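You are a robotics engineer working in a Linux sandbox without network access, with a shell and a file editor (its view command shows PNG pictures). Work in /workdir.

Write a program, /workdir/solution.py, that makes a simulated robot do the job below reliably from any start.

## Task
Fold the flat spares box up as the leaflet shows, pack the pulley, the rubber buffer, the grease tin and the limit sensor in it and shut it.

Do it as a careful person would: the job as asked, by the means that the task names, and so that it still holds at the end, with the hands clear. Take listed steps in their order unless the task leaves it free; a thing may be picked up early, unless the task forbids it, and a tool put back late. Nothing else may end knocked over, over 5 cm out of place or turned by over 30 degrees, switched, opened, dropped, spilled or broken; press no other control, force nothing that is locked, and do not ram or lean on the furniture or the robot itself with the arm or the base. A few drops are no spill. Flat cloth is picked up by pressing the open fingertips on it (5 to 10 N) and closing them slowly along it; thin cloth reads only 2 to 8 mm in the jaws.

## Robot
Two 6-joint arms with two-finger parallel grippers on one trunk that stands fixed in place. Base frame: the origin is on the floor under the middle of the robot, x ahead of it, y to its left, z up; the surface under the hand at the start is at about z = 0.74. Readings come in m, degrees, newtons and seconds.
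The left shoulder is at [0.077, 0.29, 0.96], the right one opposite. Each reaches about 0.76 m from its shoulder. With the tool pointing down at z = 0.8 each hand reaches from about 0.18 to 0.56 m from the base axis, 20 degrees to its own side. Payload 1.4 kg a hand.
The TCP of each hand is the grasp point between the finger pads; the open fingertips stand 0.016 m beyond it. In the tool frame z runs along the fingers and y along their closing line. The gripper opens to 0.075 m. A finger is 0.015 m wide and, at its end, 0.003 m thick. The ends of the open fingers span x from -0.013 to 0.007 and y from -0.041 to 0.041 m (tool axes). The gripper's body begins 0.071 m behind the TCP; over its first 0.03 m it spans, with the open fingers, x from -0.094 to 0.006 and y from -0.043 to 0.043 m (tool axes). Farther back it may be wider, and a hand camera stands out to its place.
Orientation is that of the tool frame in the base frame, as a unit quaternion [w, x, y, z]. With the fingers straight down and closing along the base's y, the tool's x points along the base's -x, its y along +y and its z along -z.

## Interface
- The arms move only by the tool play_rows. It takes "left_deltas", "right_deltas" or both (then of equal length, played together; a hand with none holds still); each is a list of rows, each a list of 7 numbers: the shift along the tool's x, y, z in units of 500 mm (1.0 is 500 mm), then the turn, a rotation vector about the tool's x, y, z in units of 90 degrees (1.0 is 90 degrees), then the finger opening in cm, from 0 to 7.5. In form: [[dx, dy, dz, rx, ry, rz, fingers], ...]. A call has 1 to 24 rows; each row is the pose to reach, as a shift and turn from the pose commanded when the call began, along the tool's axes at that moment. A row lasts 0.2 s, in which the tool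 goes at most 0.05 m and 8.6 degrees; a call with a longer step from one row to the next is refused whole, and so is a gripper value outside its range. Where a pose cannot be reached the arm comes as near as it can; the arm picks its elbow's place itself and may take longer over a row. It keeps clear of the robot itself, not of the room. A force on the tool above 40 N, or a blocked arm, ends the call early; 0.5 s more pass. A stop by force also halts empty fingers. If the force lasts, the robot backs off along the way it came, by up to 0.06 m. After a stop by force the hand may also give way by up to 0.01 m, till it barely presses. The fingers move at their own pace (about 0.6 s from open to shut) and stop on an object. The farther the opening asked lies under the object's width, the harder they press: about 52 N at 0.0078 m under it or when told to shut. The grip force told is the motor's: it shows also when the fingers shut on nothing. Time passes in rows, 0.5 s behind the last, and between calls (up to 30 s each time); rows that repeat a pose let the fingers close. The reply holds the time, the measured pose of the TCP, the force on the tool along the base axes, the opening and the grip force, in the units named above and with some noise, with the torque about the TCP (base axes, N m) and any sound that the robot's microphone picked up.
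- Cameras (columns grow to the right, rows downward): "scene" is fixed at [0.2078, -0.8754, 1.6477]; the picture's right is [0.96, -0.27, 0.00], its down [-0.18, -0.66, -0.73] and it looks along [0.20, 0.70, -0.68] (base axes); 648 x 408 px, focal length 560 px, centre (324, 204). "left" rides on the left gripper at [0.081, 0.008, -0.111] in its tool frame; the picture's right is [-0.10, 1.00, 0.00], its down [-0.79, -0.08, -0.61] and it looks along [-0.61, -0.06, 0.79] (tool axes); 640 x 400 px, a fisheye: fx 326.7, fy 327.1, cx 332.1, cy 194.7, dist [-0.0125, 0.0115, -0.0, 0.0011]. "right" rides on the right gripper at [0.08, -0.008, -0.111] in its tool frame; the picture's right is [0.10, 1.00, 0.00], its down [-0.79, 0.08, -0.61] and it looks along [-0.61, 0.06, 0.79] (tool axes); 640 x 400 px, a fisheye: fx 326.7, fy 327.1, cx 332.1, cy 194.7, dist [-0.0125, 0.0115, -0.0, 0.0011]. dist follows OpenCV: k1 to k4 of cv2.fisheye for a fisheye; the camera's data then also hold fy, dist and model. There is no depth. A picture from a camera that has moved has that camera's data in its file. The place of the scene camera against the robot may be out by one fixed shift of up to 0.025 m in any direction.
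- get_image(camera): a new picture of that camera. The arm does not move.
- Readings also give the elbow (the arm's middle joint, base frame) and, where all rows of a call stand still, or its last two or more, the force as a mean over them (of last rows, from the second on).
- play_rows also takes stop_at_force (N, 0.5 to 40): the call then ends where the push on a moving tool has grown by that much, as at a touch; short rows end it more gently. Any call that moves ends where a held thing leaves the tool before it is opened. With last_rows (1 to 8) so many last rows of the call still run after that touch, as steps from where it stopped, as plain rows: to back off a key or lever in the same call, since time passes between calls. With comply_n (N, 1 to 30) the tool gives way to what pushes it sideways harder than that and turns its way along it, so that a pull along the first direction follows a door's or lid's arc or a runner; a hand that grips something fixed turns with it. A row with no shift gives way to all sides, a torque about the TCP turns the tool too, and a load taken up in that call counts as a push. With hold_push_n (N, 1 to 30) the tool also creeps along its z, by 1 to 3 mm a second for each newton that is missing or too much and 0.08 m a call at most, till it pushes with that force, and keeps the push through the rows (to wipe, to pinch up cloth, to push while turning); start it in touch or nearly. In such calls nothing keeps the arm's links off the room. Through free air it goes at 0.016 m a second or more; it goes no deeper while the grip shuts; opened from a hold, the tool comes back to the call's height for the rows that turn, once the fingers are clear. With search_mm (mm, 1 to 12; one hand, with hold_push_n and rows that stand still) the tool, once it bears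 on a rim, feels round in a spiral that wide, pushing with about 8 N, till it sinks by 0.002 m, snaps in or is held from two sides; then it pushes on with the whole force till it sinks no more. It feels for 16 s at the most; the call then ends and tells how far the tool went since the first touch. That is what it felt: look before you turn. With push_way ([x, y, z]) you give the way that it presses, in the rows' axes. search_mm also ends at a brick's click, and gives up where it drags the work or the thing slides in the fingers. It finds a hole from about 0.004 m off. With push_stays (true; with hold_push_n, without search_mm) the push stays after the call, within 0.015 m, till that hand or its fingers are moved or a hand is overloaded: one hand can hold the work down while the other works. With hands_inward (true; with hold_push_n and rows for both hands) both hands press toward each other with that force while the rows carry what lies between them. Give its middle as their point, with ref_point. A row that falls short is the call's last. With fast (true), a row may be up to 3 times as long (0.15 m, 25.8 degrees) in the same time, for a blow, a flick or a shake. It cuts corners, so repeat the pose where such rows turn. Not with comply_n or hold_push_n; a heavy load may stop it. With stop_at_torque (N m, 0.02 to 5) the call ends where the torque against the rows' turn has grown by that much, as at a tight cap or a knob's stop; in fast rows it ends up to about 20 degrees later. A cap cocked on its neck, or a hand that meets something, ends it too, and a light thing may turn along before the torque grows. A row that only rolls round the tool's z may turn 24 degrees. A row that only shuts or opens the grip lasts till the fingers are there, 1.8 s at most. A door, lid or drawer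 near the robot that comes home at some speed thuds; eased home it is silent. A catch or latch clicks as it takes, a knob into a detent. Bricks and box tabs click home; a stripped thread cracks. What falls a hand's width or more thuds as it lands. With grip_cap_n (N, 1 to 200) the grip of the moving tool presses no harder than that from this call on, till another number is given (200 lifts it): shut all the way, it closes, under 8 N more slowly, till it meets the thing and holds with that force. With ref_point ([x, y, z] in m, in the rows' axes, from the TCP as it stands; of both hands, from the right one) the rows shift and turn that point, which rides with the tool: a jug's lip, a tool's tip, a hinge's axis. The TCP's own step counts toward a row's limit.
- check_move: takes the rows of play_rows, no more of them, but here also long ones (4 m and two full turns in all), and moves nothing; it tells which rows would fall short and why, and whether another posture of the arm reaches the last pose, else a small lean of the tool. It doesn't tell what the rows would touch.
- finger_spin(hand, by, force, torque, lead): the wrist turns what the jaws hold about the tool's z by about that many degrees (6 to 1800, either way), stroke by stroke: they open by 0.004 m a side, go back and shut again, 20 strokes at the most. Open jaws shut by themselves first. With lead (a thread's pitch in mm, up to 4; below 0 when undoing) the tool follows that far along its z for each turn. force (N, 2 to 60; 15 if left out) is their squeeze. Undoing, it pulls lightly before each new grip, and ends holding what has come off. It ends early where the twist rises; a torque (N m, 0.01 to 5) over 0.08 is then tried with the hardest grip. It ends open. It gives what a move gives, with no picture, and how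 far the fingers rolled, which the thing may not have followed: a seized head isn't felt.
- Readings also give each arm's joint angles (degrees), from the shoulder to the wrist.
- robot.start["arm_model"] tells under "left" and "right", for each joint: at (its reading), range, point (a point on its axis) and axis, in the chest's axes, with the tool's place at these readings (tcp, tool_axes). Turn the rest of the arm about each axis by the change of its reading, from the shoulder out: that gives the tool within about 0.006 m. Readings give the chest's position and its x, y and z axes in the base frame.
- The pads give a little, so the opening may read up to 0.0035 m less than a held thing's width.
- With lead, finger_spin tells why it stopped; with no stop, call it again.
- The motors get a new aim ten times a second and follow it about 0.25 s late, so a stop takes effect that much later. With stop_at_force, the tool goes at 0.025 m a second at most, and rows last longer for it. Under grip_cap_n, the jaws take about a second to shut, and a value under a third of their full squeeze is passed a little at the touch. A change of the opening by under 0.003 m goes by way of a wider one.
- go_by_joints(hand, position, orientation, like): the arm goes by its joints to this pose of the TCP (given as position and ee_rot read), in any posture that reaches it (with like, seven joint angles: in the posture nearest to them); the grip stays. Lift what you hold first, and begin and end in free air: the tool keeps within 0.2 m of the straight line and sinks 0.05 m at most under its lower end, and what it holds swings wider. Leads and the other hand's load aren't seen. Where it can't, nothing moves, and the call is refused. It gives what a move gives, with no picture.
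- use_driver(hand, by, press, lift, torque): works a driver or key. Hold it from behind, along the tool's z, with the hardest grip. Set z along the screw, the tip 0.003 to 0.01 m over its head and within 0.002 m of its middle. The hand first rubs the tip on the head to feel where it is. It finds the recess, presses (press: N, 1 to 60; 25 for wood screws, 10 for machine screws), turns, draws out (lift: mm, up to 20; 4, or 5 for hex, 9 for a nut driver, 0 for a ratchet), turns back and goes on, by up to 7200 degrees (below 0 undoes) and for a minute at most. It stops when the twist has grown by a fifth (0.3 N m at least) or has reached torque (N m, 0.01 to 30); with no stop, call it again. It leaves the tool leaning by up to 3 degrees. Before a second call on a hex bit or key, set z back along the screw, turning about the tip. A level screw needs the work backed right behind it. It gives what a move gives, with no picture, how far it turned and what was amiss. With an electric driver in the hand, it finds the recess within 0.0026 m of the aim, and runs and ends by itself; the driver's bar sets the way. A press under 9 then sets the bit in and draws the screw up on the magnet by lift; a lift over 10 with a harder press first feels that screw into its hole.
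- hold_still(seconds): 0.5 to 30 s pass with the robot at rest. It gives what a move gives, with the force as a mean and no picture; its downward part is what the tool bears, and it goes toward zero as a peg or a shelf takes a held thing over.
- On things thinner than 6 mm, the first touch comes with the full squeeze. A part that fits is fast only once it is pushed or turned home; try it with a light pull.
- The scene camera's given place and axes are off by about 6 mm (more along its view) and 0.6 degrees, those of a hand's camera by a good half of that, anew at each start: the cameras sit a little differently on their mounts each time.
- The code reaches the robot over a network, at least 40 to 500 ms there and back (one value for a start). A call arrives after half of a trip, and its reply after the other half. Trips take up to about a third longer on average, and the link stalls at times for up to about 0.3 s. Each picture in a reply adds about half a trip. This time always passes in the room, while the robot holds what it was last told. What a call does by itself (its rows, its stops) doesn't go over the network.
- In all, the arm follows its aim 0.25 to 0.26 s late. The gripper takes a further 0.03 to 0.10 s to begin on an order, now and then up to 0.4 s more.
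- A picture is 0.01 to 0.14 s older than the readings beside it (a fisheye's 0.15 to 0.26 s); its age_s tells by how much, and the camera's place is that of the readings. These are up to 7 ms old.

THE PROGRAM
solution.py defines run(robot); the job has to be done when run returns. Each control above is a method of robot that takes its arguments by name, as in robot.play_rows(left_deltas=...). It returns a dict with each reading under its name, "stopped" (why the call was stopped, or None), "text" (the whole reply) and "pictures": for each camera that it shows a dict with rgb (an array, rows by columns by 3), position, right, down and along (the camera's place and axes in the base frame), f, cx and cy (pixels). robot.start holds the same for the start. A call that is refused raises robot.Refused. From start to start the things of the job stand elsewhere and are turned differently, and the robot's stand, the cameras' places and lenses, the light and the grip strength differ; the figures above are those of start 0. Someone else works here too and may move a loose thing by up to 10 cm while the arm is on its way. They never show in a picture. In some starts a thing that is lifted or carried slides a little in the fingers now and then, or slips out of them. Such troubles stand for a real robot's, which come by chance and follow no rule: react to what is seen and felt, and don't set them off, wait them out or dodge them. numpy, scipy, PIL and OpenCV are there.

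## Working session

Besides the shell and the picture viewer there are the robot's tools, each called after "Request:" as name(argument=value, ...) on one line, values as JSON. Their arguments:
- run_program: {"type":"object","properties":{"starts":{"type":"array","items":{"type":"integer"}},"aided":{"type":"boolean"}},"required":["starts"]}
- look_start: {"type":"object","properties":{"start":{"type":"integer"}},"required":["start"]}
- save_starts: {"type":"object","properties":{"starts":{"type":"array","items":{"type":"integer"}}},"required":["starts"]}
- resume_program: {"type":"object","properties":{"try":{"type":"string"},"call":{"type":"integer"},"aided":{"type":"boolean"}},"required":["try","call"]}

Start 0 reads:
t: 0.0
left_position: [0.3053, 0.1353, 0.992]
left_ee_rot: [0.001, 0.005, 1.0, -0.005]
left_force: [-0.2, 0.0, 0.1]
left_ft_torque: [-0.03, 0.02, 0.0]
left_grip_width: 0.0749
left_grip_force: 0.1
left_joint angles: [29.5, 13.1, 0.0, 87.3, 79.2, 89.5, 28.9]
left_elbow: [0.129, 0.261, 1.217]
right_position: [0.3063, -0.1374, 0.9802]
right_ee_rot: [0.004, -0.005, 1.0, 0.0]
right_force: [-1.7, -0.3, -0.8]
right_ft_torque: [0.01, -0.03, -0.01]
right_grip_width: 0.0749
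right_grip_force: 0.0
right_joint angles: [29.4, 12.9, 0.0, 90.1, 76.6, 90.2, 28.9]
right_elbow: [0.1289, -0.261, 1.217]
chest position: [-0.0001, 0.0, 0.96]
chest axes: [[1.0, 0.0004, 0.0], [-0.0004, 1.0, 0.0], [0.0, 0.0, 1.0]]
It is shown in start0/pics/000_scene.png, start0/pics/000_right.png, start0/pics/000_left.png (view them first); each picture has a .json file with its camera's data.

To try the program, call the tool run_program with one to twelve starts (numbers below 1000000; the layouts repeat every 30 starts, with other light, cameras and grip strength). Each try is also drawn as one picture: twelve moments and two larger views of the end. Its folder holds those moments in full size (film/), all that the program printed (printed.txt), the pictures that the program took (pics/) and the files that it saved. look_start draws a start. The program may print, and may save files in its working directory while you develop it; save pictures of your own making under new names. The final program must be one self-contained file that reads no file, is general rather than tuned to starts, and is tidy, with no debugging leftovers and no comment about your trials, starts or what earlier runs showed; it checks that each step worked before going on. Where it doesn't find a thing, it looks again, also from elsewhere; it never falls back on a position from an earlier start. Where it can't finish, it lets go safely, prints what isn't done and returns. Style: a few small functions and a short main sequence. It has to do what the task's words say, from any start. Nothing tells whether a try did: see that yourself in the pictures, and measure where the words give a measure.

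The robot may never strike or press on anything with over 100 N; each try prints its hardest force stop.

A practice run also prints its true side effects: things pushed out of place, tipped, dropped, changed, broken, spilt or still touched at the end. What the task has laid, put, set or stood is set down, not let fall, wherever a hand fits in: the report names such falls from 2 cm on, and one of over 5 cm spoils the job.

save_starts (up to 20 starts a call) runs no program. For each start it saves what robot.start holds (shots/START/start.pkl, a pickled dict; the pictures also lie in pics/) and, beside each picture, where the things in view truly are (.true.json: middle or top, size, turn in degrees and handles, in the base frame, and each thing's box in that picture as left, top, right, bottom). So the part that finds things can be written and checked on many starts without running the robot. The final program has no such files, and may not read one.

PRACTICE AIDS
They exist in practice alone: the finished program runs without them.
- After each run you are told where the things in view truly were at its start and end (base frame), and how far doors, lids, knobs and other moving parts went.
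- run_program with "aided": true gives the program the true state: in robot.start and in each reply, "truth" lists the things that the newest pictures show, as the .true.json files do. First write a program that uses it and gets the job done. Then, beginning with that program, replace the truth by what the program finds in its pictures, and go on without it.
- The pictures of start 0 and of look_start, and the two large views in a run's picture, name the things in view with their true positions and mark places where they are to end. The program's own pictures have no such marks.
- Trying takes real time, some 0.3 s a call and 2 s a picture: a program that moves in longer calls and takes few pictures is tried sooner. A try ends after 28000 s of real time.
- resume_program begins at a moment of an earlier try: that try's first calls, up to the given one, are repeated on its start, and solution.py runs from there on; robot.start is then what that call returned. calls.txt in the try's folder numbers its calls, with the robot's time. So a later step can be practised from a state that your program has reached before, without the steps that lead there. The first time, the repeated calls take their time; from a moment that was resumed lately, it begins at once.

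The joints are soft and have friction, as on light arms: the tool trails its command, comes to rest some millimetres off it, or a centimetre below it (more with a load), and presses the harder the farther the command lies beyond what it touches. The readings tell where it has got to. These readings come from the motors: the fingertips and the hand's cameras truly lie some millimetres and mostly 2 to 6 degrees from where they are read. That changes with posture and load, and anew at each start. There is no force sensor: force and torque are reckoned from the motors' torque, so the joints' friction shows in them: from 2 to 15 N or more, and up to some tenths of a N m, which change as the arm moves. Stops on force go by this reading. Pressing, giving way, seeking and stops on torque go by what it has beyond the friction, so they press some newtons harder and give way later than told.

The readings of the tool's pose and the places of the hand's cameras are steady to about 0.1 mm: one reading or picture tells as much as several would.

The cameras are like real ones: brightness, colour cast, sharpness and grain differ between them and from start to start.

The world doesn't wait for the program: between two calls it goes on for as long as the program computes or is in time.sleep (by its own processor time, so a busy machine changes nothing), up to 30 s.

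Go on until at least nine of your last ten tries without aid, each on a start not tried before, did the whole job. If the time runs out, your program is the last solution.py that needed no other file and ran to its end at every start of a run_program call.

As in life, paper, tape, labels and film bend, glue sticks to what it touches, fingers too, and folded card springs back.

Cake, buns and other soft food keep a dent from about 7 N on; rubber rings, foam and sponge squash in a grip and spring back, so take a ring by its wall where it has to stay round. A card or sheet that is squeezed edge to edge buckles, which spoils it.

```bash
cd /workdir; ls -laR . | head -50; cat start0/pics/*.json; nproc; free -g; python3 --version
```

```text
.:
total 16
drwxr-xr-x  4 agent agent 4096 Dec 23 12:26 .
drwxr-xr-x 22 root  root  4096 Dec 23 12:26 ..
drwxr-xr-x  2 agent agent 4096 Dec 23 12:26 pics
drwxr-xr-x  3 agent agent 4096 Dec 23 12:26 start0

./pics:
total 8
drwxr-xr-x 2 agent agent 4096 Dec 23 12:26 .
drwxr-xr-x 4 agent agent 4096 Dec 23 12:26 ..

./start0:
total 12
drwxr-xr-x 3 agent agent 4096 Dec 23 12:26 .
drwxr-xr-x 4 agent agent 4096 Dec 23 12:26 ..
drwxr-xr-x 2 agent agent 4096 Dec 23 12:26 pics

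./start0/pics:
total 1012
drwxr-xr-x 2 agent agent   4096 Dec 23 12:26 .
drwxr-xr-x 3 agent agent   4096 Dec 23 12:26 ..
-rw-r--r-- 1 agent agent    273 Jan  1  1970 000_left.json
-rw-r--r-- 1 agent agent 313444 Jan  1  1970 000_left.png
-rw-r--r-- 1 agent agent    273 Jan  1  1970 000_right.json
-rw-r--r-- 1 agent agent 321825 Jan  1  1970 000_right.png
-rw-r--r-- 1 agent agent    199 Jan  1  1970 000_scene.json
-rw-r--r-- 1 agent agent 375530 Jan  1  1970 000_scene.png
{"position": [0.2245, 0.1457, 1.1036], "right": [0.1063, 0.9943, -0.0128], "down": [0.7842, -0.0759, 0.6158], "along": [0.6113, -0.0755, -0.7878], "f": 326.7, "cx": 332.1, "cy": 194.7, "fy": 327.1, "dist": [-0.0125, 0.0115, -0.0, 0.0011], "model": "fisheye", "age_s": 0.17}{"position": [0.2249, -0.1456, 1.091], "right": [-0.1076, 0.9942, -0.0028], "down": [0.7808, 0.0863, 0.6188], "along": [0.6155, 0.0643, -0.7855], "f": 326.7, "cx": 332.1, "cy": 194.7, "fy": 327.1, "dist": [-0.0125, 0.0115, -0.0, 0.0011], "model": "fisheye", "age_s": 0.237}{"position": [0.2078, -0.8754, 1.6477], "right": [0.9629, -0.2699, 0.0], "down": [-0.1847, -0.6589, -0.7292], "along": [0.1968, 0.7022, -0.6843], "f": 560.5, "cx": 324.0, "cy": 204.0, "age_s": 0.027}2
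               total        used        free      shared  buff/cache   available
Mem:               3           0           3           0           0           3
Swap:              0           0           0
Python 3.13.15
```

View /workdir/start0/pics/000_scene.png

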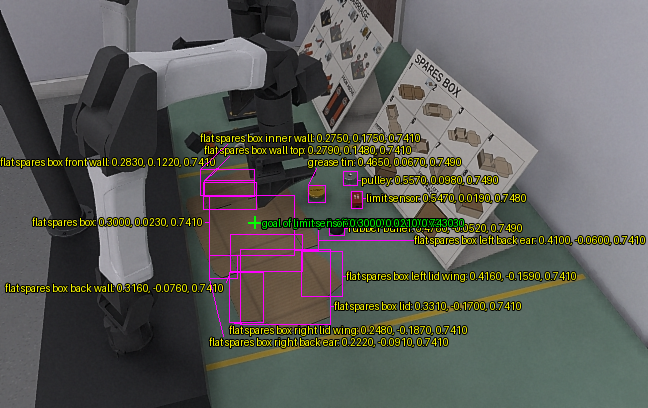

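View /workdir/start0/pics/000_left.png

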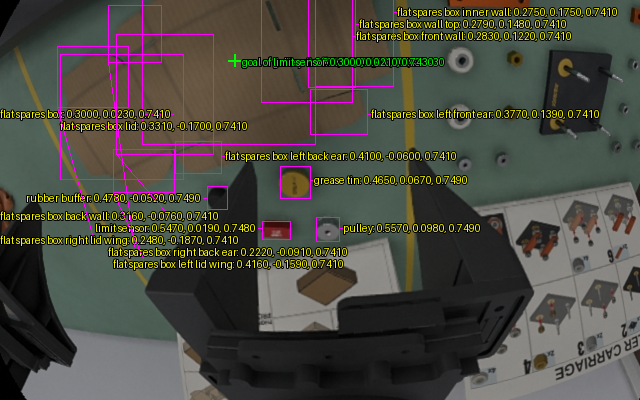

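View /workdir/start0/pics/000_right.png

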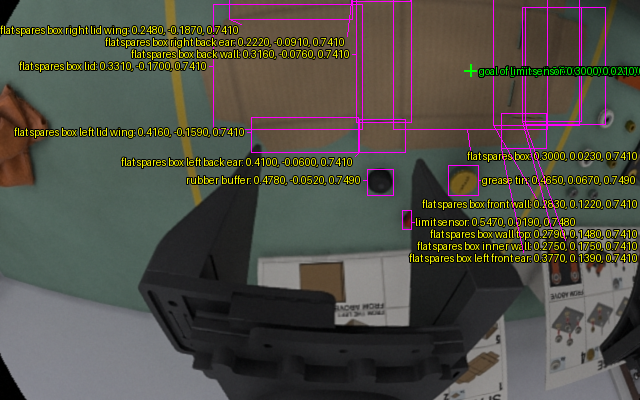

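Request:
save_starts(starts=[0,1,2,3,4,5,6,7,8,9,10,11,12,13,14,15,16,17,18,19])

```text
shots/0: start.pkl, pics/000_scene.true.json, pics/000_right.true.json, pics/000_left.true.json
shots/1: start.pkl, pics/000_scene.true.json, pics/000_right.true.json, pics/000_left.true.json
shots/2: start.pkl, pics/000_scene.true.json, pics/000_right.true.json, pics/000_left.true.json
shots/3: start.pkl, pics/000_scene.true.json, pics/000_right.true.json, pics/000_left.true.json
shots/4: start.pkl, pics/000_scene.true.json, pics/000_right.true.json, pics/000_left.true.json
shots/5: start.pkl, pics/000_scene.true.json, pics/000_right.true.json, pics/000_left.true.json
shots/6: start.pkl, pics/000_scene.true.json, pics/000_right.true.json, pics/000_left.true.json
shots/7: start.pkl, pics/000_scene.true.json, pics/000_right.true.json, pics/000_left.true.json
shots/8: start.pkl, pics/000_scene.true.json, pics/000_right.true.json, pics/000_left.true.json
shots/9: start.pkl, pics/000_scene.true.json, pics/000_right.true.json, pics/000_left.true.json
shots/10: start.pkl, pics/000_scene.true.json, pics/000_right.true.json, pics/000_left.true.json
shots/11: start.pkl, pics/000_scene.true.json, pics/000_right.true.json, pics/000_left.true.json
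shots/12: start.pkl, pics/000_scene.true.json, pics/000_right.true.json, pics/000_left.true.json
shots/13: start.pkl, pics/000_scene.true.json, pics/000_right.true.json, pics/000_left.true.json
shots/14: start.pkl, pics/000_scene.true.json, pics/000_right.true.json, pics/000_left.true.json
shots/15: start.pkl, pics/000_scene.true.json, pics/000_right.true.json, pics/000_left.true.json
shots/16: start.pkl, pics/000_scene.true.json, pics/000_right.true.json, pics/000_left.true.json
shots/17: start.pkl, pics/000_scene.true.json, pics/000_right.true.json, pics/000_left.true.json
shots/18: start.pkl, pics/000_scene.true.json, pics/000_right.true.json, pics/000_left.true.json
shots/19: start.pkl, pics/000_scene.true.json, pics/000_right.true.json, pics/000_left.true.json
```

```bash
cd /workdir; ls shots/0 shots/0/pics; cat shots/0/pics/000_scene.true.json; echo; python3 -c "
import pickle
d=pickle.load(open('shots/0/start.pkl','rb'))
for k,v in d.items():
    if k=='pictures':
        for c,p in v.items(): print(c,{a:(b.shape if a=='rgb' else b) for a,b in p.items()})
    else: print(k,repr(v))
"
```

```text
shots/0:
pics
start.pkl

shots/0/pics:
000_left.json
000_left.png
000_left.true.json
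000_right.json
000_right.png
000_right.true.json
000_scene.json
000_scene.png
000_scene.true.json
{"time_s": 0.0, "things": [{"name": "flat spares box", "centre": [0.3, 0.023, 0.741], "size": [0.143, 0.153, 0.003], "yaw": -171.0, "tilt": 0, "foot_top_z": [0.74, 0.743], "box": [209, 195, 294, 255]}, {"name": "pulley", "centre": [0.557, 0.098, 0.749], "size": [0.034, 0.034, 0.018], "yaw": -125.0, "tilt": 0, "foot_top_z": [0.74, 0.758], "box": [343, 171, 357, 185]}, {"name": "flat spares box inside", "top": [0.3, 0.021, 0.743], "size": [0.116, 0.116], "yaw": -171.0}, {"name": "rubber buffer", "centre": [0.478, -0.052, 0.749], "size": [0.034, 0.034, 0.018], "yaw": 93.0, "tilt": 0, "foot_top_z": [0.74, 0.758], "box": [329, 220, 344, 235]}, {"name": "grease tin", "centre": [0.465, 0.067, 0.749], "size": [0.041, 0.041, 0.018], "yaw": 170.0, "tilt": 0, "foot_top_z": [0.74, 0.758], "box": [308, 185, 325, 202]}, {"name": "limit sensor", "centre": [0.547, 0.019, 0.748], "size": [0.044, 0.022, 0.017], "yaw": -104.0, "tilt": 0, "foot_top_z": [0.74, 0.757], "box": [351, 191, 362, 208]}, {"name": "flat spares box lid", "centre": [0.331, -0.17, 0.741], "moves": "turns", "axis": [-0.99, -0.16, 0.0], "pivot": [0.32, -0.099, 0.741], "now": 0.0, "shut_open": [90.0, 0.0], "box": [240, 249, 330, 324]}, {"name": "flat spares box back wall", "centre": [0.316, -0.076, 0.741], "moves": "turns", "axis": [-0.99, -0.16, 0.0], "pivot": [0.312, -0.053, 0.741], "now": -0.0, "shut_open": [90.0, 0.0], "box": [230, 234, 302, 271]}, {"name": "flat spares box right lid wing", "centre": [0.248, -0.187, 0.741], "handles": [[0.237, -0.199, 0.741]], "moves": "turns", "axis": [-0.16, 0.99, 0.0], "pivot": [0.265, -0.181, 0.741], "now": 0.0, "shut_open": [90.0, 0.0], "box": [229, 272, 263, 322]}, {"name": "flat spares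 box front wall", "centre": [0.283, 0.122, 0.741], "moves": "turns", "axis": [0.99, 0.16, 0.0], "pivot": [0.287, 0.098, 0.741], "now": -0.0, "shut_open": [90.0, 0.0], "box": [203, 182, 256, 209]}, {"name": "flat spares box wall top", "centre": [0.279, 0.148, 0.741], "moves": "turns", "axis": [0.99, 0.16, 0.0], "pivot": [0.28, 0.145, 0.741], "now": -0.0, "shut_open": [90.0, 0.0], "box": [204, 180, 254, 196]}, {"name": "flat spares box inner wall", "centre": [0.275, 0.175, 0.741], "handles": [[0.272, 0.189, 0.741]], "moves": "turns", "axis": [0.99, 0.16, 0.0], "pivot": [0.278, 0.152, 0.741], "now": 0.0, "shut_open": [90.0, 0.0], "box": [200, 169, 254, 195]}, {"name": "flat spares box right back ear", "centre": [0.222, -0.091, 0.741], "handles": [[0.23, -0.11, 0.741]], "moves": "turns", "axis": [-0.99, -0.16, 0.0], "pivot": [0.217, -0.065, 0.741], "now": 0.0, "shut_open": [90.0, 0.0], "box": [209, 255, 237, 278]}, {"name": "flat spares box left front ear", "centre": [0.377, 0.139, 0.741], "handles": [[0.364, 0.16, 0.741]], "moves": "turns", "axis": [0.99, 0.16, 0.0], "pivot": [0.382, 0.111, 0.741], "now": -0.0, "shut_open": [90.0, 0.0]}, {"name": "flat spares box left lid wing", "centre": [0.416, -0.159, 0.741], "handles": [[0.43, -0.167, 0.741]], "moves": "turns", "axis": [0.16, -0.99, 0.0], "pivot": [0.398, -0.159, 0.741], "now": 0.0, "shut_open": [90.0, 0.0], "box": [301, 251, 342, 296]}, {"name": "flat spares box left back ear", "centre": [0.41, -0.06, 0.741], "handles": [[0.403, -0.081, 0.741]], "moves": "turns", "axis": [-0.99, -0.16, 0.0], "pivot": [0.406, -0.034, 0.741], "now": 0.0, "shut_open": [90.0, 0.0], "box": [294, 227, 318, 250]}]}
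stopped None
text 't: 0.0\nleft_position: [0.3053, 0.1353, 0.992]\nleft_ee_rot: [0.001, 0.005, 1.0, -0.005]\nleft_force: [-0.2, 0.0, 0.1]\nleft_ft_torque: [-0.03, 0.02, 0.0]\nleft_grip_width: 0.0749\nleft_grip_force: 0.1\nleft_joint angles: [29.5, 13.1, 0.0, 87.3, 79.2, 89.5, 28.9]\nleft_elbow: [0.129, 0.261, 1.217]\nright_position: [0.3063, -0.1374, 0.9802]\nright_ee_rot: [0.004, -0.005, 1.0, 0.0]\nright_force: [-1.7, -0.3, -0.8]\nright_ft_torque: [0.01, -0.03, -0.01]\nright_grip_width: 0.0749\nright_grip_force: 0.0\nright_joint angles: [29.4, 12.9, 0.0, 90.1, 76.6, 90.2, 28.9]\nright_elbow: [0.1289, -0.261, 1.217]\nchest position: [-0.0001, 0.0, 0.96]\nchest axes: [[1.0, 0.0004, 0.0], [-0.0004, 1.0, 0.0], [0.0, 0.0, 1.0]]'
t 0.0
left_position [0.3053, 0.1353, 0.992]
left_ee_rot [0.001, 0.005, 1.0, -0.005]
left_force [-0.2, 0.0, 0.1]
left_ft_torque [-0.03, 0.02, 0.0]
left_grip_width 0.0749
left_grip_force 0.1
left_joint angles [29.5, 13.1, 0.0, 87.3, 79.2, 89.5, 28.9]
left_elbow [0.129, 0.261, 1.217]
right_position [0.3063, -0.1374, 0.9802]
right_ee_rot [0.004, -0.005, 1.0, 0.0]
right_force [-1.7, -0.3, -0.8]
right_ft_torque [0.01, -0.03, -0.01]
right_grip_width 0.0749
right_grip_force 0.0
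right_joint angles [29.4, 12.9, 0.0, 90.1, 76.6, 90.2, 28.9]
right_elbow [0.1289, -0.261, 1.217]
chest position [-0.0001, 0.0, 0.96]
chest axes [[1.0, 0.0004, 0.0], [-0.0004, 1.0, 0.0], [0.0, 0.0, 1.0]]
scene {'position': array([ 0.2078, -0.8754,  1.6477]), 'right': array([ 0.9629, -0.2699,  0.    ]), 'down': array([-0.1847, -0.6589, -0.7292]), 'along': array([ 0.1968,  0.7022, -0.6843]), 'f': 560.5, 'cx': 324.0, 'cy': 204.0, 'age_s': 0.027, 'rgb': (408, 648, 3)}
right {'position': array([ 0.2249, -0.1456,  1.091 ]), 'right': array([-0.1076,  0.9942, -0.0028]), 'down': array([0.7808, 0.0863, 0.6188]), 'along': array([ 0.6155,  0.0643, -0.7855]), 'f': 326.7, 'cx': 332.1, 'cy': 194.7, 'fy': 327.1, 'dist': array([-0.0125,  0.0115, -0.    ,  0.0011]), 'model': 'fisheye', 'age_s': 0.237, 'rgb': (400, 640, 3)}
left {'position': array([0.2245, 0.1457, 1.1036]), 'right': array([ 0.1063,  0.9943, -0.0128]), 'down': array([ 0.7842, -0.0759,  0.6158]), 'along': array([ 0.6113, -0.0755, -0.7878]), 'f': 326.7, 'cx': 332.1, 'cy': 194.7, 'fy': 327.1, 'dist': array([-0.0125,  0.0115, -0.    ,  0.0011]), 'model': 'fisheye', 'age_s': 0.17, 'rgb': (400, 640, 3)}
arm_model {'left': {'at': [29.5, 13.06, 0.0, 87.26, 79.24, 89.51, 28.92], 'range': [[-148.0, 173.0], [-88.0, 118.0], [0.0, 0.0], [2.0, 175.0], [-88.0, 88.0], [2.0, 178.0], [-118.0, 118.0]], 'point': [[0.06, 0.3, -0.0409], [0.0774, 0.2901, 0.0], [0.0774, 0.2901, 0.0], [0.1293, 0.2607, 0.2572], [0.3485, 0.1368, 0.2723], [0.3834, 0.1171, 0.1986], [0.3491, 0.1361, 0.163]], 'axis': [[0.0, 0.0, -1.0], [0.4924, 0.8704, 0.0], [0.0, 0.0, 0.0], [0.4924, 0.8704, 0.0], [0.4924, 0.8704, 0.0], [0.8703, -0.4924, 0.0076], [-0.0024, 0.0111, 0.9999]], 'slides': [False, False, False, False, False, False, False], 'tcp': [0.3054, 0.1351, 0.0319], 'tool_axes':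 [[-0.9999, 0.0102, -0.0025], [0.0102, 0.9999, -0.0111], [0.0024, -0.0111, -0.9999]]}, 'right': {'at': [29.39, 12.86, 0.0, 90.12, 76.62, 90.21, 28.88], 'range': [[-148.0, 173.0], [-88.0, 118.0], [0.0, 0.0], [2.0, 175.0], [-88.0, 88.0], [2.0, 178.0], [-118.0, 118.0]], 'point': [[0.06, -0.3, -0.0409], [0.0774, -0.2902, 0.0], [0.0774, -0.2902, 0.0], [0.1286, -0.2613, 0.2574], [0.3484, -0.1375, 0.2608], [0.3833, -0.1179, 0.1871], [0.3491, -0.1373, 0.1515]], 'axis': [[0.0, 0.0, 1.0], [-0.4908, 0.8713, 0.0], [0.0, 0.0, 0.0], [-0.4908, 0.8713, 0.0], [-0.4908, 0.8713, 0.0], [-0.8713, -0.4908, -0.0069], [0.0077, 0.0003, -1.0]], 'slides': [False, False, False, False, False, False, False], 'tcp': [0.3061, -0.1377, 0.0201], 'tool_axes': [[-0.9999, -0.0089, -0.0078], [-0.0089, 1.0, 0.0002], [0.0077, 0.0003, -1.0]]}}
```

```bash
cd /workdir; pip list 2>/dev/null
```

```text
(no output)
```

```bash
cd /workdir; python3 -c "
import pkgutil
print(sorted(m.name for m in pkgutil.iter_modules() if 'site' in str(m.module_finder) or 'dist' in str(m.module_finder)))
"; mkdir -p v; python3 -c "
import cv2,numpy as np
ims=[cv2.imread(f'shots/{i}/pics/000_scene.png') for i in range(12)]
cv2.imwrite('v/a.png',np.vstack([np.hstack(ims[i*3:i*3+3]) for i in range(4)]))
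im=ims[0]
cv2.imwrite('v/b.png',cv2.resize(im[30:340,170:560],None,fx=4,fy=4,interpolation=cv2.INTER_CUBIC))
"
```

```text
['OpenGL', 'PIL', 'absl', 'etils', 'fsspec', 'glfw', 'importlib_resources', 'mujoco', 'numpy', 'scipy', 'typing_extensions', 'zipp']
```

View /workdir/v/a.png

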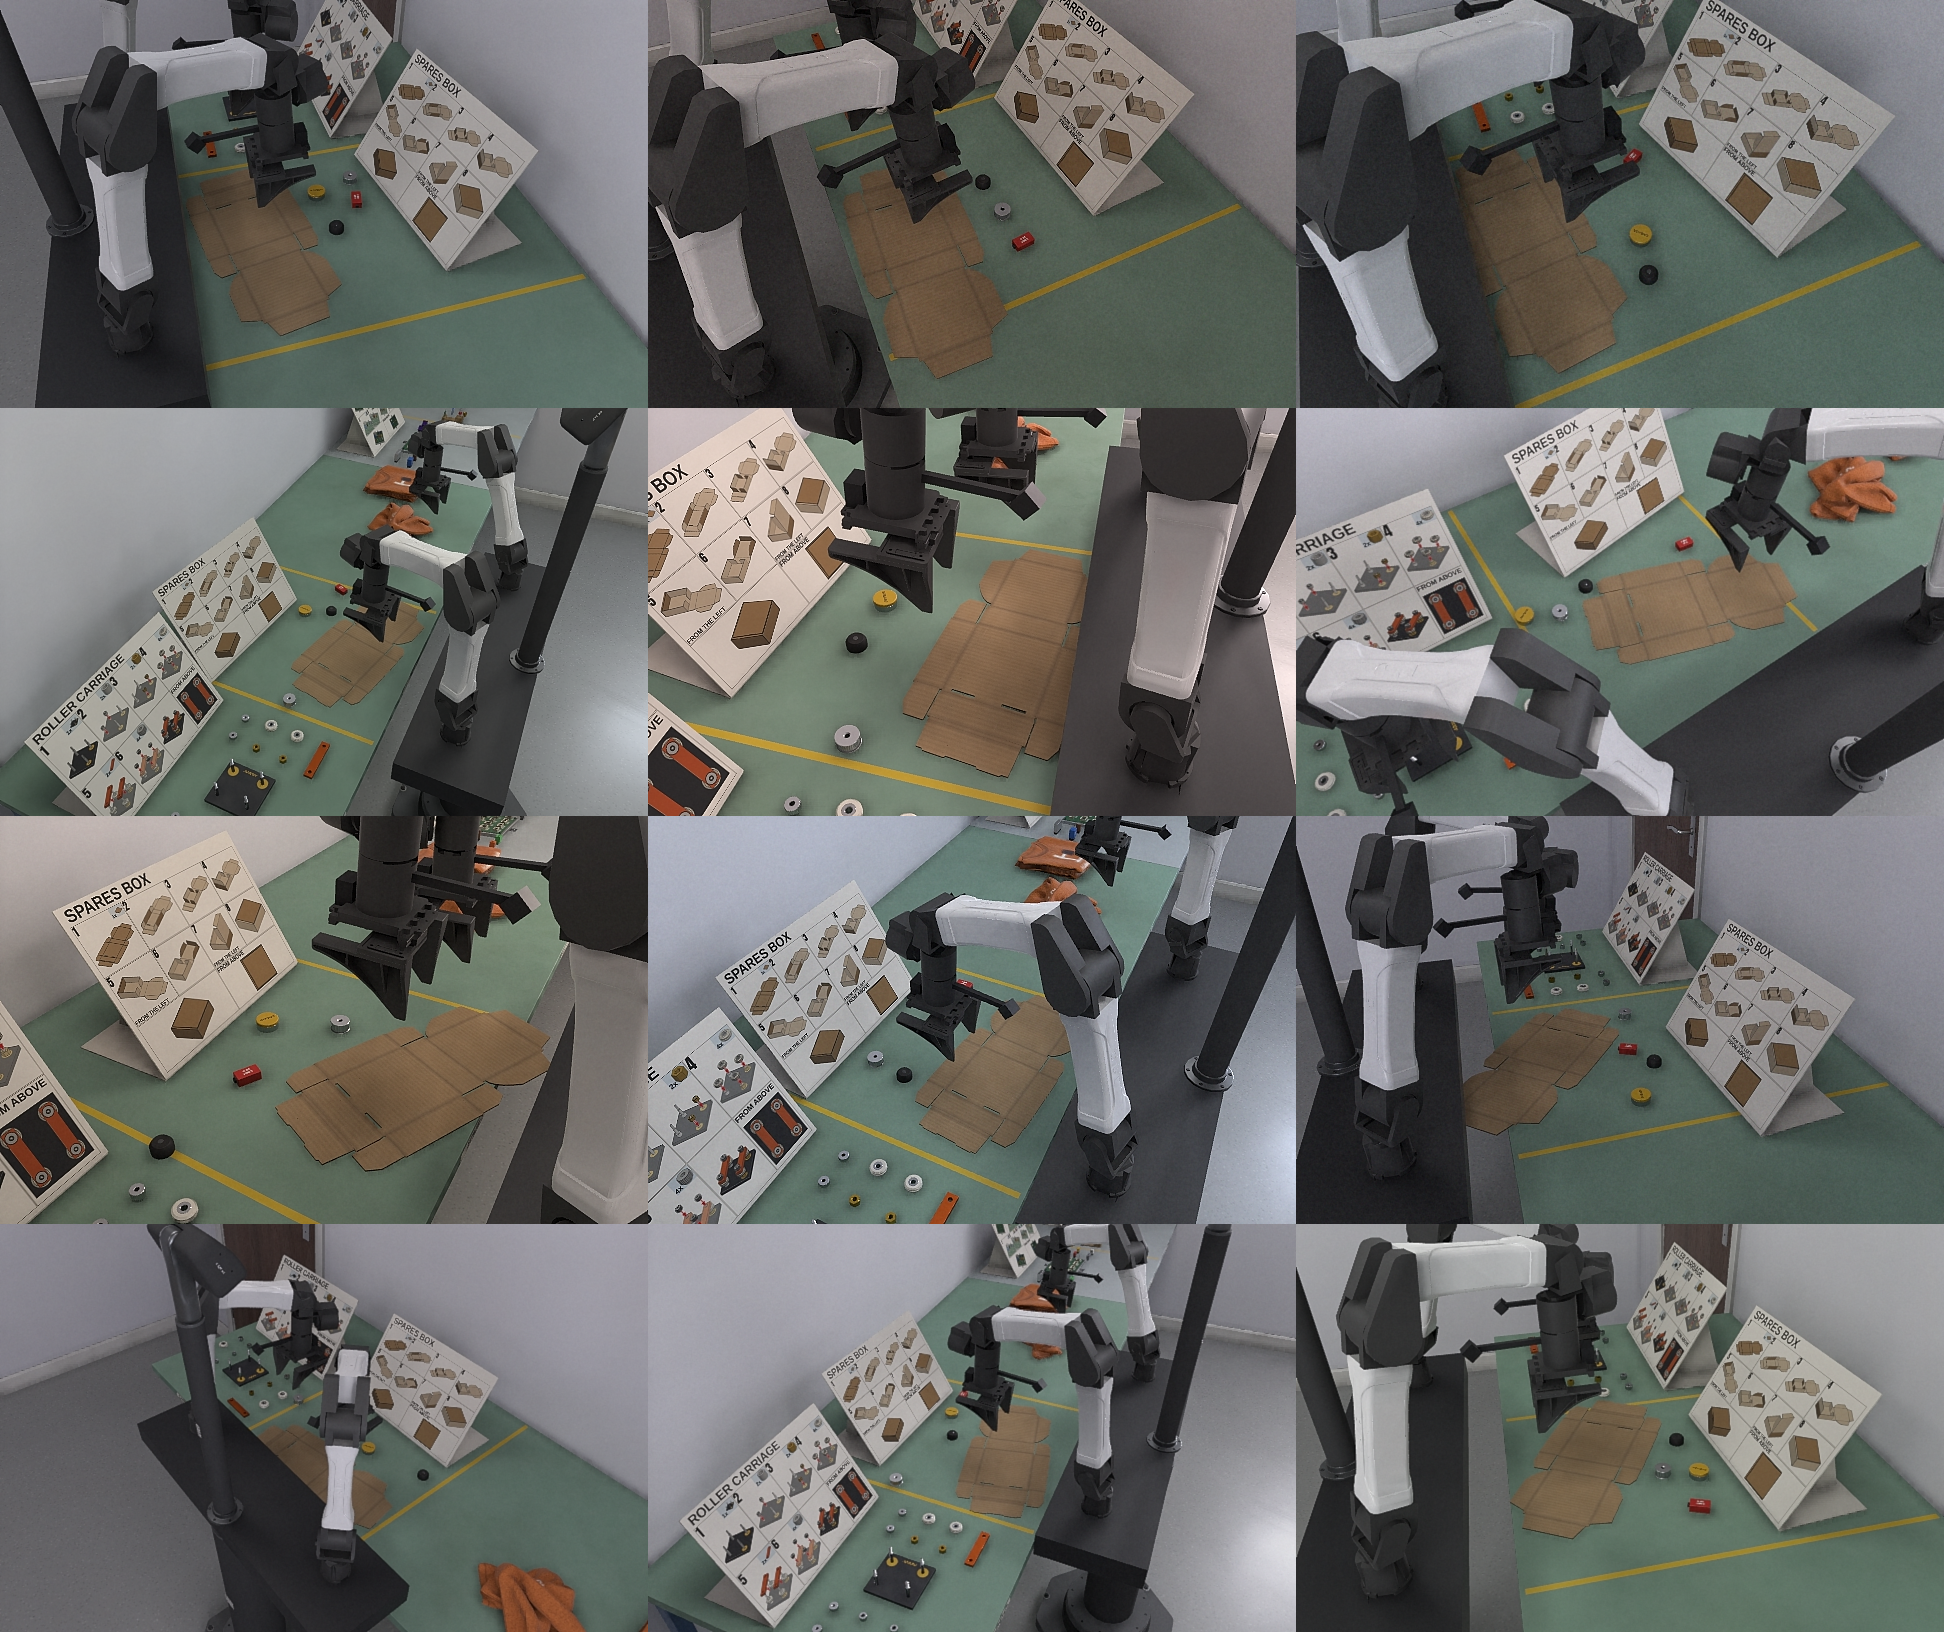

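View /workdir/v/b.png

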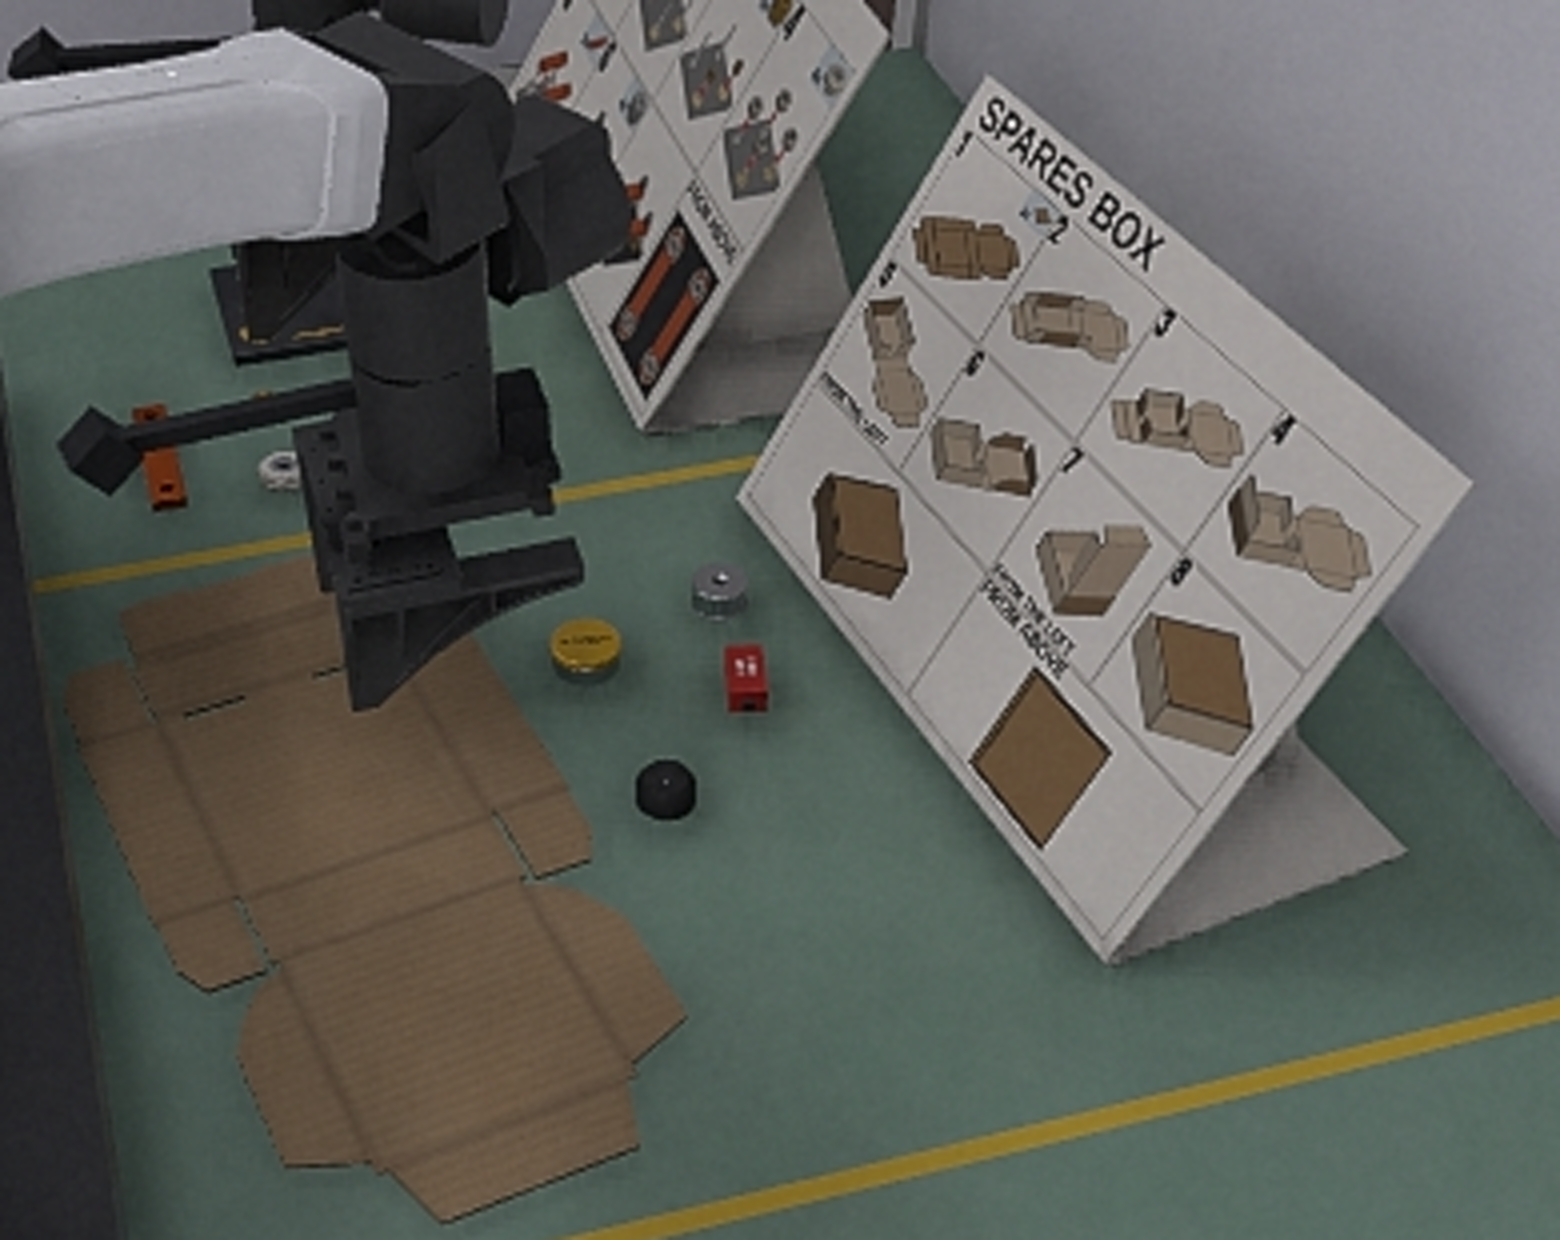

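```bash
cd /workdir; python3 -c "
import cv2,numpy as np
ims=[cv2.imread(f'shots/{i}/pics/000_scene.png') for i in range(12,20)]
ims.append(ims[0]*0)
cv2.imwrite('v/a.png',np.vstack([np.hstack(ims[i*3:i*3+3]) for i in range(3)]))
im=cv2.imread('shots/6/pics/000_scene.png')
cv2.imwrite('v/b.png',cv2.resize(im[10:270,50:310],None,fx=5,fy=5,interpolation=cv2.INTER_CUBIC))
"
python3 -c "
import json
for i in range(20):
    th={}
    for c in ['scene','left','right']:
        for t in json.load(open(f'shots/{i}/pics/000_{c}.true.json'))['things']: th[t['name']]=t
    b=th['flat spares box']
    print(i,b['centre'],b['size'],b['yaw'],th.get('flat spares box inside',{}).get('size'),[(n[:6],th[n]['centre'][:2],th[n]['size']) if n in th else None for n in ['pulley','rubber buffer','grease tin','limit sensor']])
    if i<3: print(list(th))
"
```

```text
0 [0.3, 0.023, 0.741] [0.143, 0.153, 0.003] -171.0 [0.116, 0.116] [('pulley', [0.557, 0.098], [0.034, 0.034, 0.018]), ('rubber', [0.478, -0.052], [0.034, 0.034, 0.018]), ('grease', [0.465, 0.067], [0.041, 0.041, 0.018]), ('limit ', [0.547, 0.019], [0.044, 0.022, 0.017])]
['flat spares box', 'pulley', 'flat spares box inside', 'rubber buffer', 'grease tin', 'limit sensor', 'flat spares box lid', 'flat spares box back wall', 'flat spares box right lid wing', 'flat spares box front wall', 'flat spares box wall top', 'flat spares box inner wall', 'flat spares box right back ear', 'flat spares box left front ear', 'flat spares box left lid wing', 'flat spares box left back ear']
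1 [0.37, -0.079, 0.741] [0.143, 0.153, 0.003] 177.0 [0.116, 0.116] [('pulley', [0.557, -0.123], [0.034, 0.034, 0.018]), ('rubber', [0.555, -0.033], [0.034, 0.034, 0.018]), ('grease', [0.529, 0.134], [0.041, 0.041, 0.018]), ('limit ', [0.559, -0.208], [0.044, 0.022, 0.017])]
['flat spares box', 'pulley', 'flat spares box inside', 'rubber buffer', 'grease tin', 'limit sensor', 'flat spares box back wall', 'flat spares box inner wall', 'flat spares box wall top', 'flat spares box right front ear', 'flat spares box front wall', 'flat spares box right back ear', 'flat spares box lid', 'flat spares box left back ear', 'flat spares box right side', 'flat spares box right lid wing']
2 [0.249, 0.02, 0.741] [0.143, 0.153, 0.003] -174.0 [0.116, 0.116] [('pulley', [0.419, 0.218], [0.034, 0.034, 0.018]), ('rubber', [0.432, -0.187], [0.034, 0.034, 0.018]), ('grease', [0.451, -0.109], [0.041, 0.041, 0.018]), ('limit ', [0.517, 0.076], [0.044, 0.022, 0.017])]
['flat spares box', 'pulley', 'flat spares box inside', 'rubber buffer', 'grease tin', 'limit sensor', 'flat spares box left front ear', 'white guide roller', 'flat spares box lid', 'flat spares box left lid wing', 'flat spares box inner wall', 'flat spares box wall top', 'flat spares box back wall', 'flat spares box front wall', 'flat spares box left back ear']
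3 [0.415, 0.083, 0.741] [0.143, 0.153, 0.003] 167.0 [0.116, 0.116] [('pulley', [0.495, 0.298], [0.034, 0.034, 0.018]), ('rubber', [0.544, -0.076], [0.034, 0.034, 0.018]), ('grease', [0.618, -0.039], [0.041, 0.041, 0.018]), ('limit ', [0.557, -0.183], [0.044, 0.022, 0.017])]
4 [0.266, 0.112, 0.741] [0.143, 0.153, 0.003] 173.0 [0.116, 0.116] [('pulley', [0.443, 0.294], [0.034, 0.034, 0.018]), ('rubber', [0.505, 0.122], [0.034, 0.034, 0.018]), ('grease', [0.496, 0.018], [0.041, 0.041, 0.018]), ('limit ', [0.453, -0.179], [0.044, 0.022, 0.017])]
5 [0.423, 0.031, 0.741] [0.143, 0.153, 0.003] 162.0 [0.116, 0.116] [('pulley', [0.536, 0.238], [0.034, 0.034, 0.018]), ('rubber', [0.569, 0.152], [0.034, 0.034, 0.018]), ('grease', [0.57, 0.308], [0.041, 0.041, 0.018]), ('limit ', [0.546, -0.119], [0.044, 0.022, 0.017])]
6 [0.37, 0.004, 0.741] [0.143, 0.153, 0.003] 153.0 [0.116, 0.116] [('pulley', [0.521, -0.093], [0.034, 0.034, 0.018]), ('rubber', [0.598, 0.277], [0.034, 0.034, 0.018]), ('grease', [0.638, -0.035], [0.041, 0.041, 0.018]), ('limit ', [0.584, 0.101], [0.044, 0.022, 0.017])]
7 [0.352, 0.1, 0.741] [0.143, 0.153, 0.003] 174.0 [0.116, 0.116] [('pulley', [0.607, 0.163], [0.034, 0.034, 0.018]), ('rubber', [0.526, 0.173], [0.034, 0.034, 0.018]), ('grease', [0.549, -0.06], [0.041, 0.041, 0.018]), ('limit ', [0.546, -0.153], [0.044, 0.022, 0.017])]
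8 [0.369, 0.119, 0.741] [0.143, 0.153, 0.003] 140.0 [0.116, 0.116] [('pulley', [0.569, 0.212], [0.034, 0.034, 0.018]), ('rubber', [0.572, -0.008], [0.034, 0.034, 0.018]), ('grease', [0.505, -0.124], [0.041, 0.041, 0.018]), ('limit ', [0.529, 0.055], [0.044, 0.022, 0.017])]
9 [0.259, 0.106, 0.741] [0.143, 0.153, 0.003] -170.0 [0.116, 0.116] [('pulley', [0.426, 0.335], [0.034, 0.034, 0.018]), ('rubber', [0.508, -0.16], [0.034, 0.034, 0.018]), ('grease', [0.454, 0.018], [0.041, 0.041, 0.018]), ('limit ', [0.504, 0.186], [0.044, 0.022, 0.017])]
10 [0.342, 0.135, 0.741] [0.143, 0.153, 0.003] -168.0 [0.116, 0.116] [('pulley', [0.595, 0.299], [0.034, 0.034, 0.018]), ('rubber', [0.538, 0.063], [0.034, 0.034, 0.018]), ('grease', [0.586, -0.035], [0.041, 0.041, 0.018]), ('limit ', [0.593, -0.138], [0.044, 0.022, 0.017])]
11 [0.448, 0.126, 0.741] [0.143, 0.153, 0.003] 150.0 [0.116, 0.116] [('pulley', [0.554, -0.018], [0.034, 0.034, 0.018]), ('rubber', [0.618, 0.087], [0.034, 0.034, 0.018]), ('grease', [0.626, -0.04], [0.041, 0.041, 0.018]), ('limit ', [0.59, -0.14], [0.044, 0.022, 0.017])]
12 [0.399, -0.098, 0.741] [0.143, 0.153, 0.003] 169.0 [0.116, 0.116] [('pulley', [0.556, 0.061], [0.034, 0.034, 0.018]), ('rubber', [0.586, -0.071], [0.034, 0.034, 0.018]), ('grease', [0.558, -0.332], [0.041, 0.041, 0.018]), ('limit ', [0.6, -0.149], [0.044, 0.022, 0.017])]
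13 [0.405, -0.009, 0.741] [0.143, 0.153, 0.003] -148.0 [0.116, 0.116] [('pulley', [0.627, -0.061], [0.034, 0.034, 0.018]), ('rubber', [0.576, 0.189], [0.034, 0.034, 0.018]), ('grease', [0.548, 0.075], [0.041, 0.041, 0.018]), ('limit ', [0.654, -0.269], [0.044, 0.022, 0.017])]
14 [0.324, 0.012, 0.741] [0.143, 0.153, 0.003] 142.0 [0.116, 0.116] [('pulley', [0.484, -0.076], [0.034, 0.034, 0.018]), ('rubber', [0.389, -0.163], [0.034, 0.034, 0.018]), ('grease', [0.532, 0.133], [0.041, 0.041, 0.018]), ('limit ', [0.526, -0.015], [0.044, 0.022, 0.017])]
15 [0.312, 0.139, 0.741] [0.143, 0.153, 0.003] -143.0 [0.116, 0.116] [('pulley', [0.542, 0.191], [0.034, 0.034, 0.018]), ('rubber', [0.464, 0.259], [0.034, 0.034, 0.018]), ('grease', [0.563, 0.017], [0.041, 0.041, 0.018]), ('limit ', [0.567, 0.109], [0.044, 0.022, 0.017])]
16 [0.284, 0.043, 0.741] [0.143, 0.153, 0.003] -178.0 [0.116, 0.116] [('pulley', [0.522, 0.183], [0.034, 0.034, 0.018]), ('rubber', [0.505, 0.117], [0.034, 0.034, 0.018]), ('grease', [0.495, 0.049], [0.041, 0.041, 0.018]), ('limit ', [0.496, -0.026], [0.044, 0.022, 0.017])]
17 [0.336, 0.01, 0.741] [0.143, 0.153, 0.003] 165.0 [0.116, 0.116] [('pulley', [0.525, 0.163], [0.034, 0.034, 0.018]), ('rubber', [0.537, 0.037], [0.034, 0.034, 0.018]), ('grease', [0.576, -0.073], [0.041, 0.041, 0.018]), ('limit ', [0.563, -0.137], [0.044, 0.022, 0.017])]
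18 [0.36, 0.019, 0.741] [0.143, 0.153, 0.003] -175.0 [0.116, 0.116] [('pulley', [0.601, 0.005], [0.034, 0.034, 0.018]), ('rubber', [0.531, 0.125], [0.034, 0.034, 0.018]), ('grease', [0.634, 0.217], [0.041, 0.041, 0.018]), ('limit ', [0.568, -0.074], [0.044, 0.022, 0.017])]
19 [0.412, 0.008, 0.741] [0.143, 0.153, 0.003] 147.0 [0.116, 0.116] [('pulley', [0.624, -0.038], [0.034, 0.034, 0.018]), ('rubber', [0.634, 0.118], [0.034, 0.034, 0.018]), ('grease', [0.672, -0.112], [0.041, 0.041, 0.018]), ('limit ', [0.538, -0.208], [0.044, 0.022, 0.017])]
```

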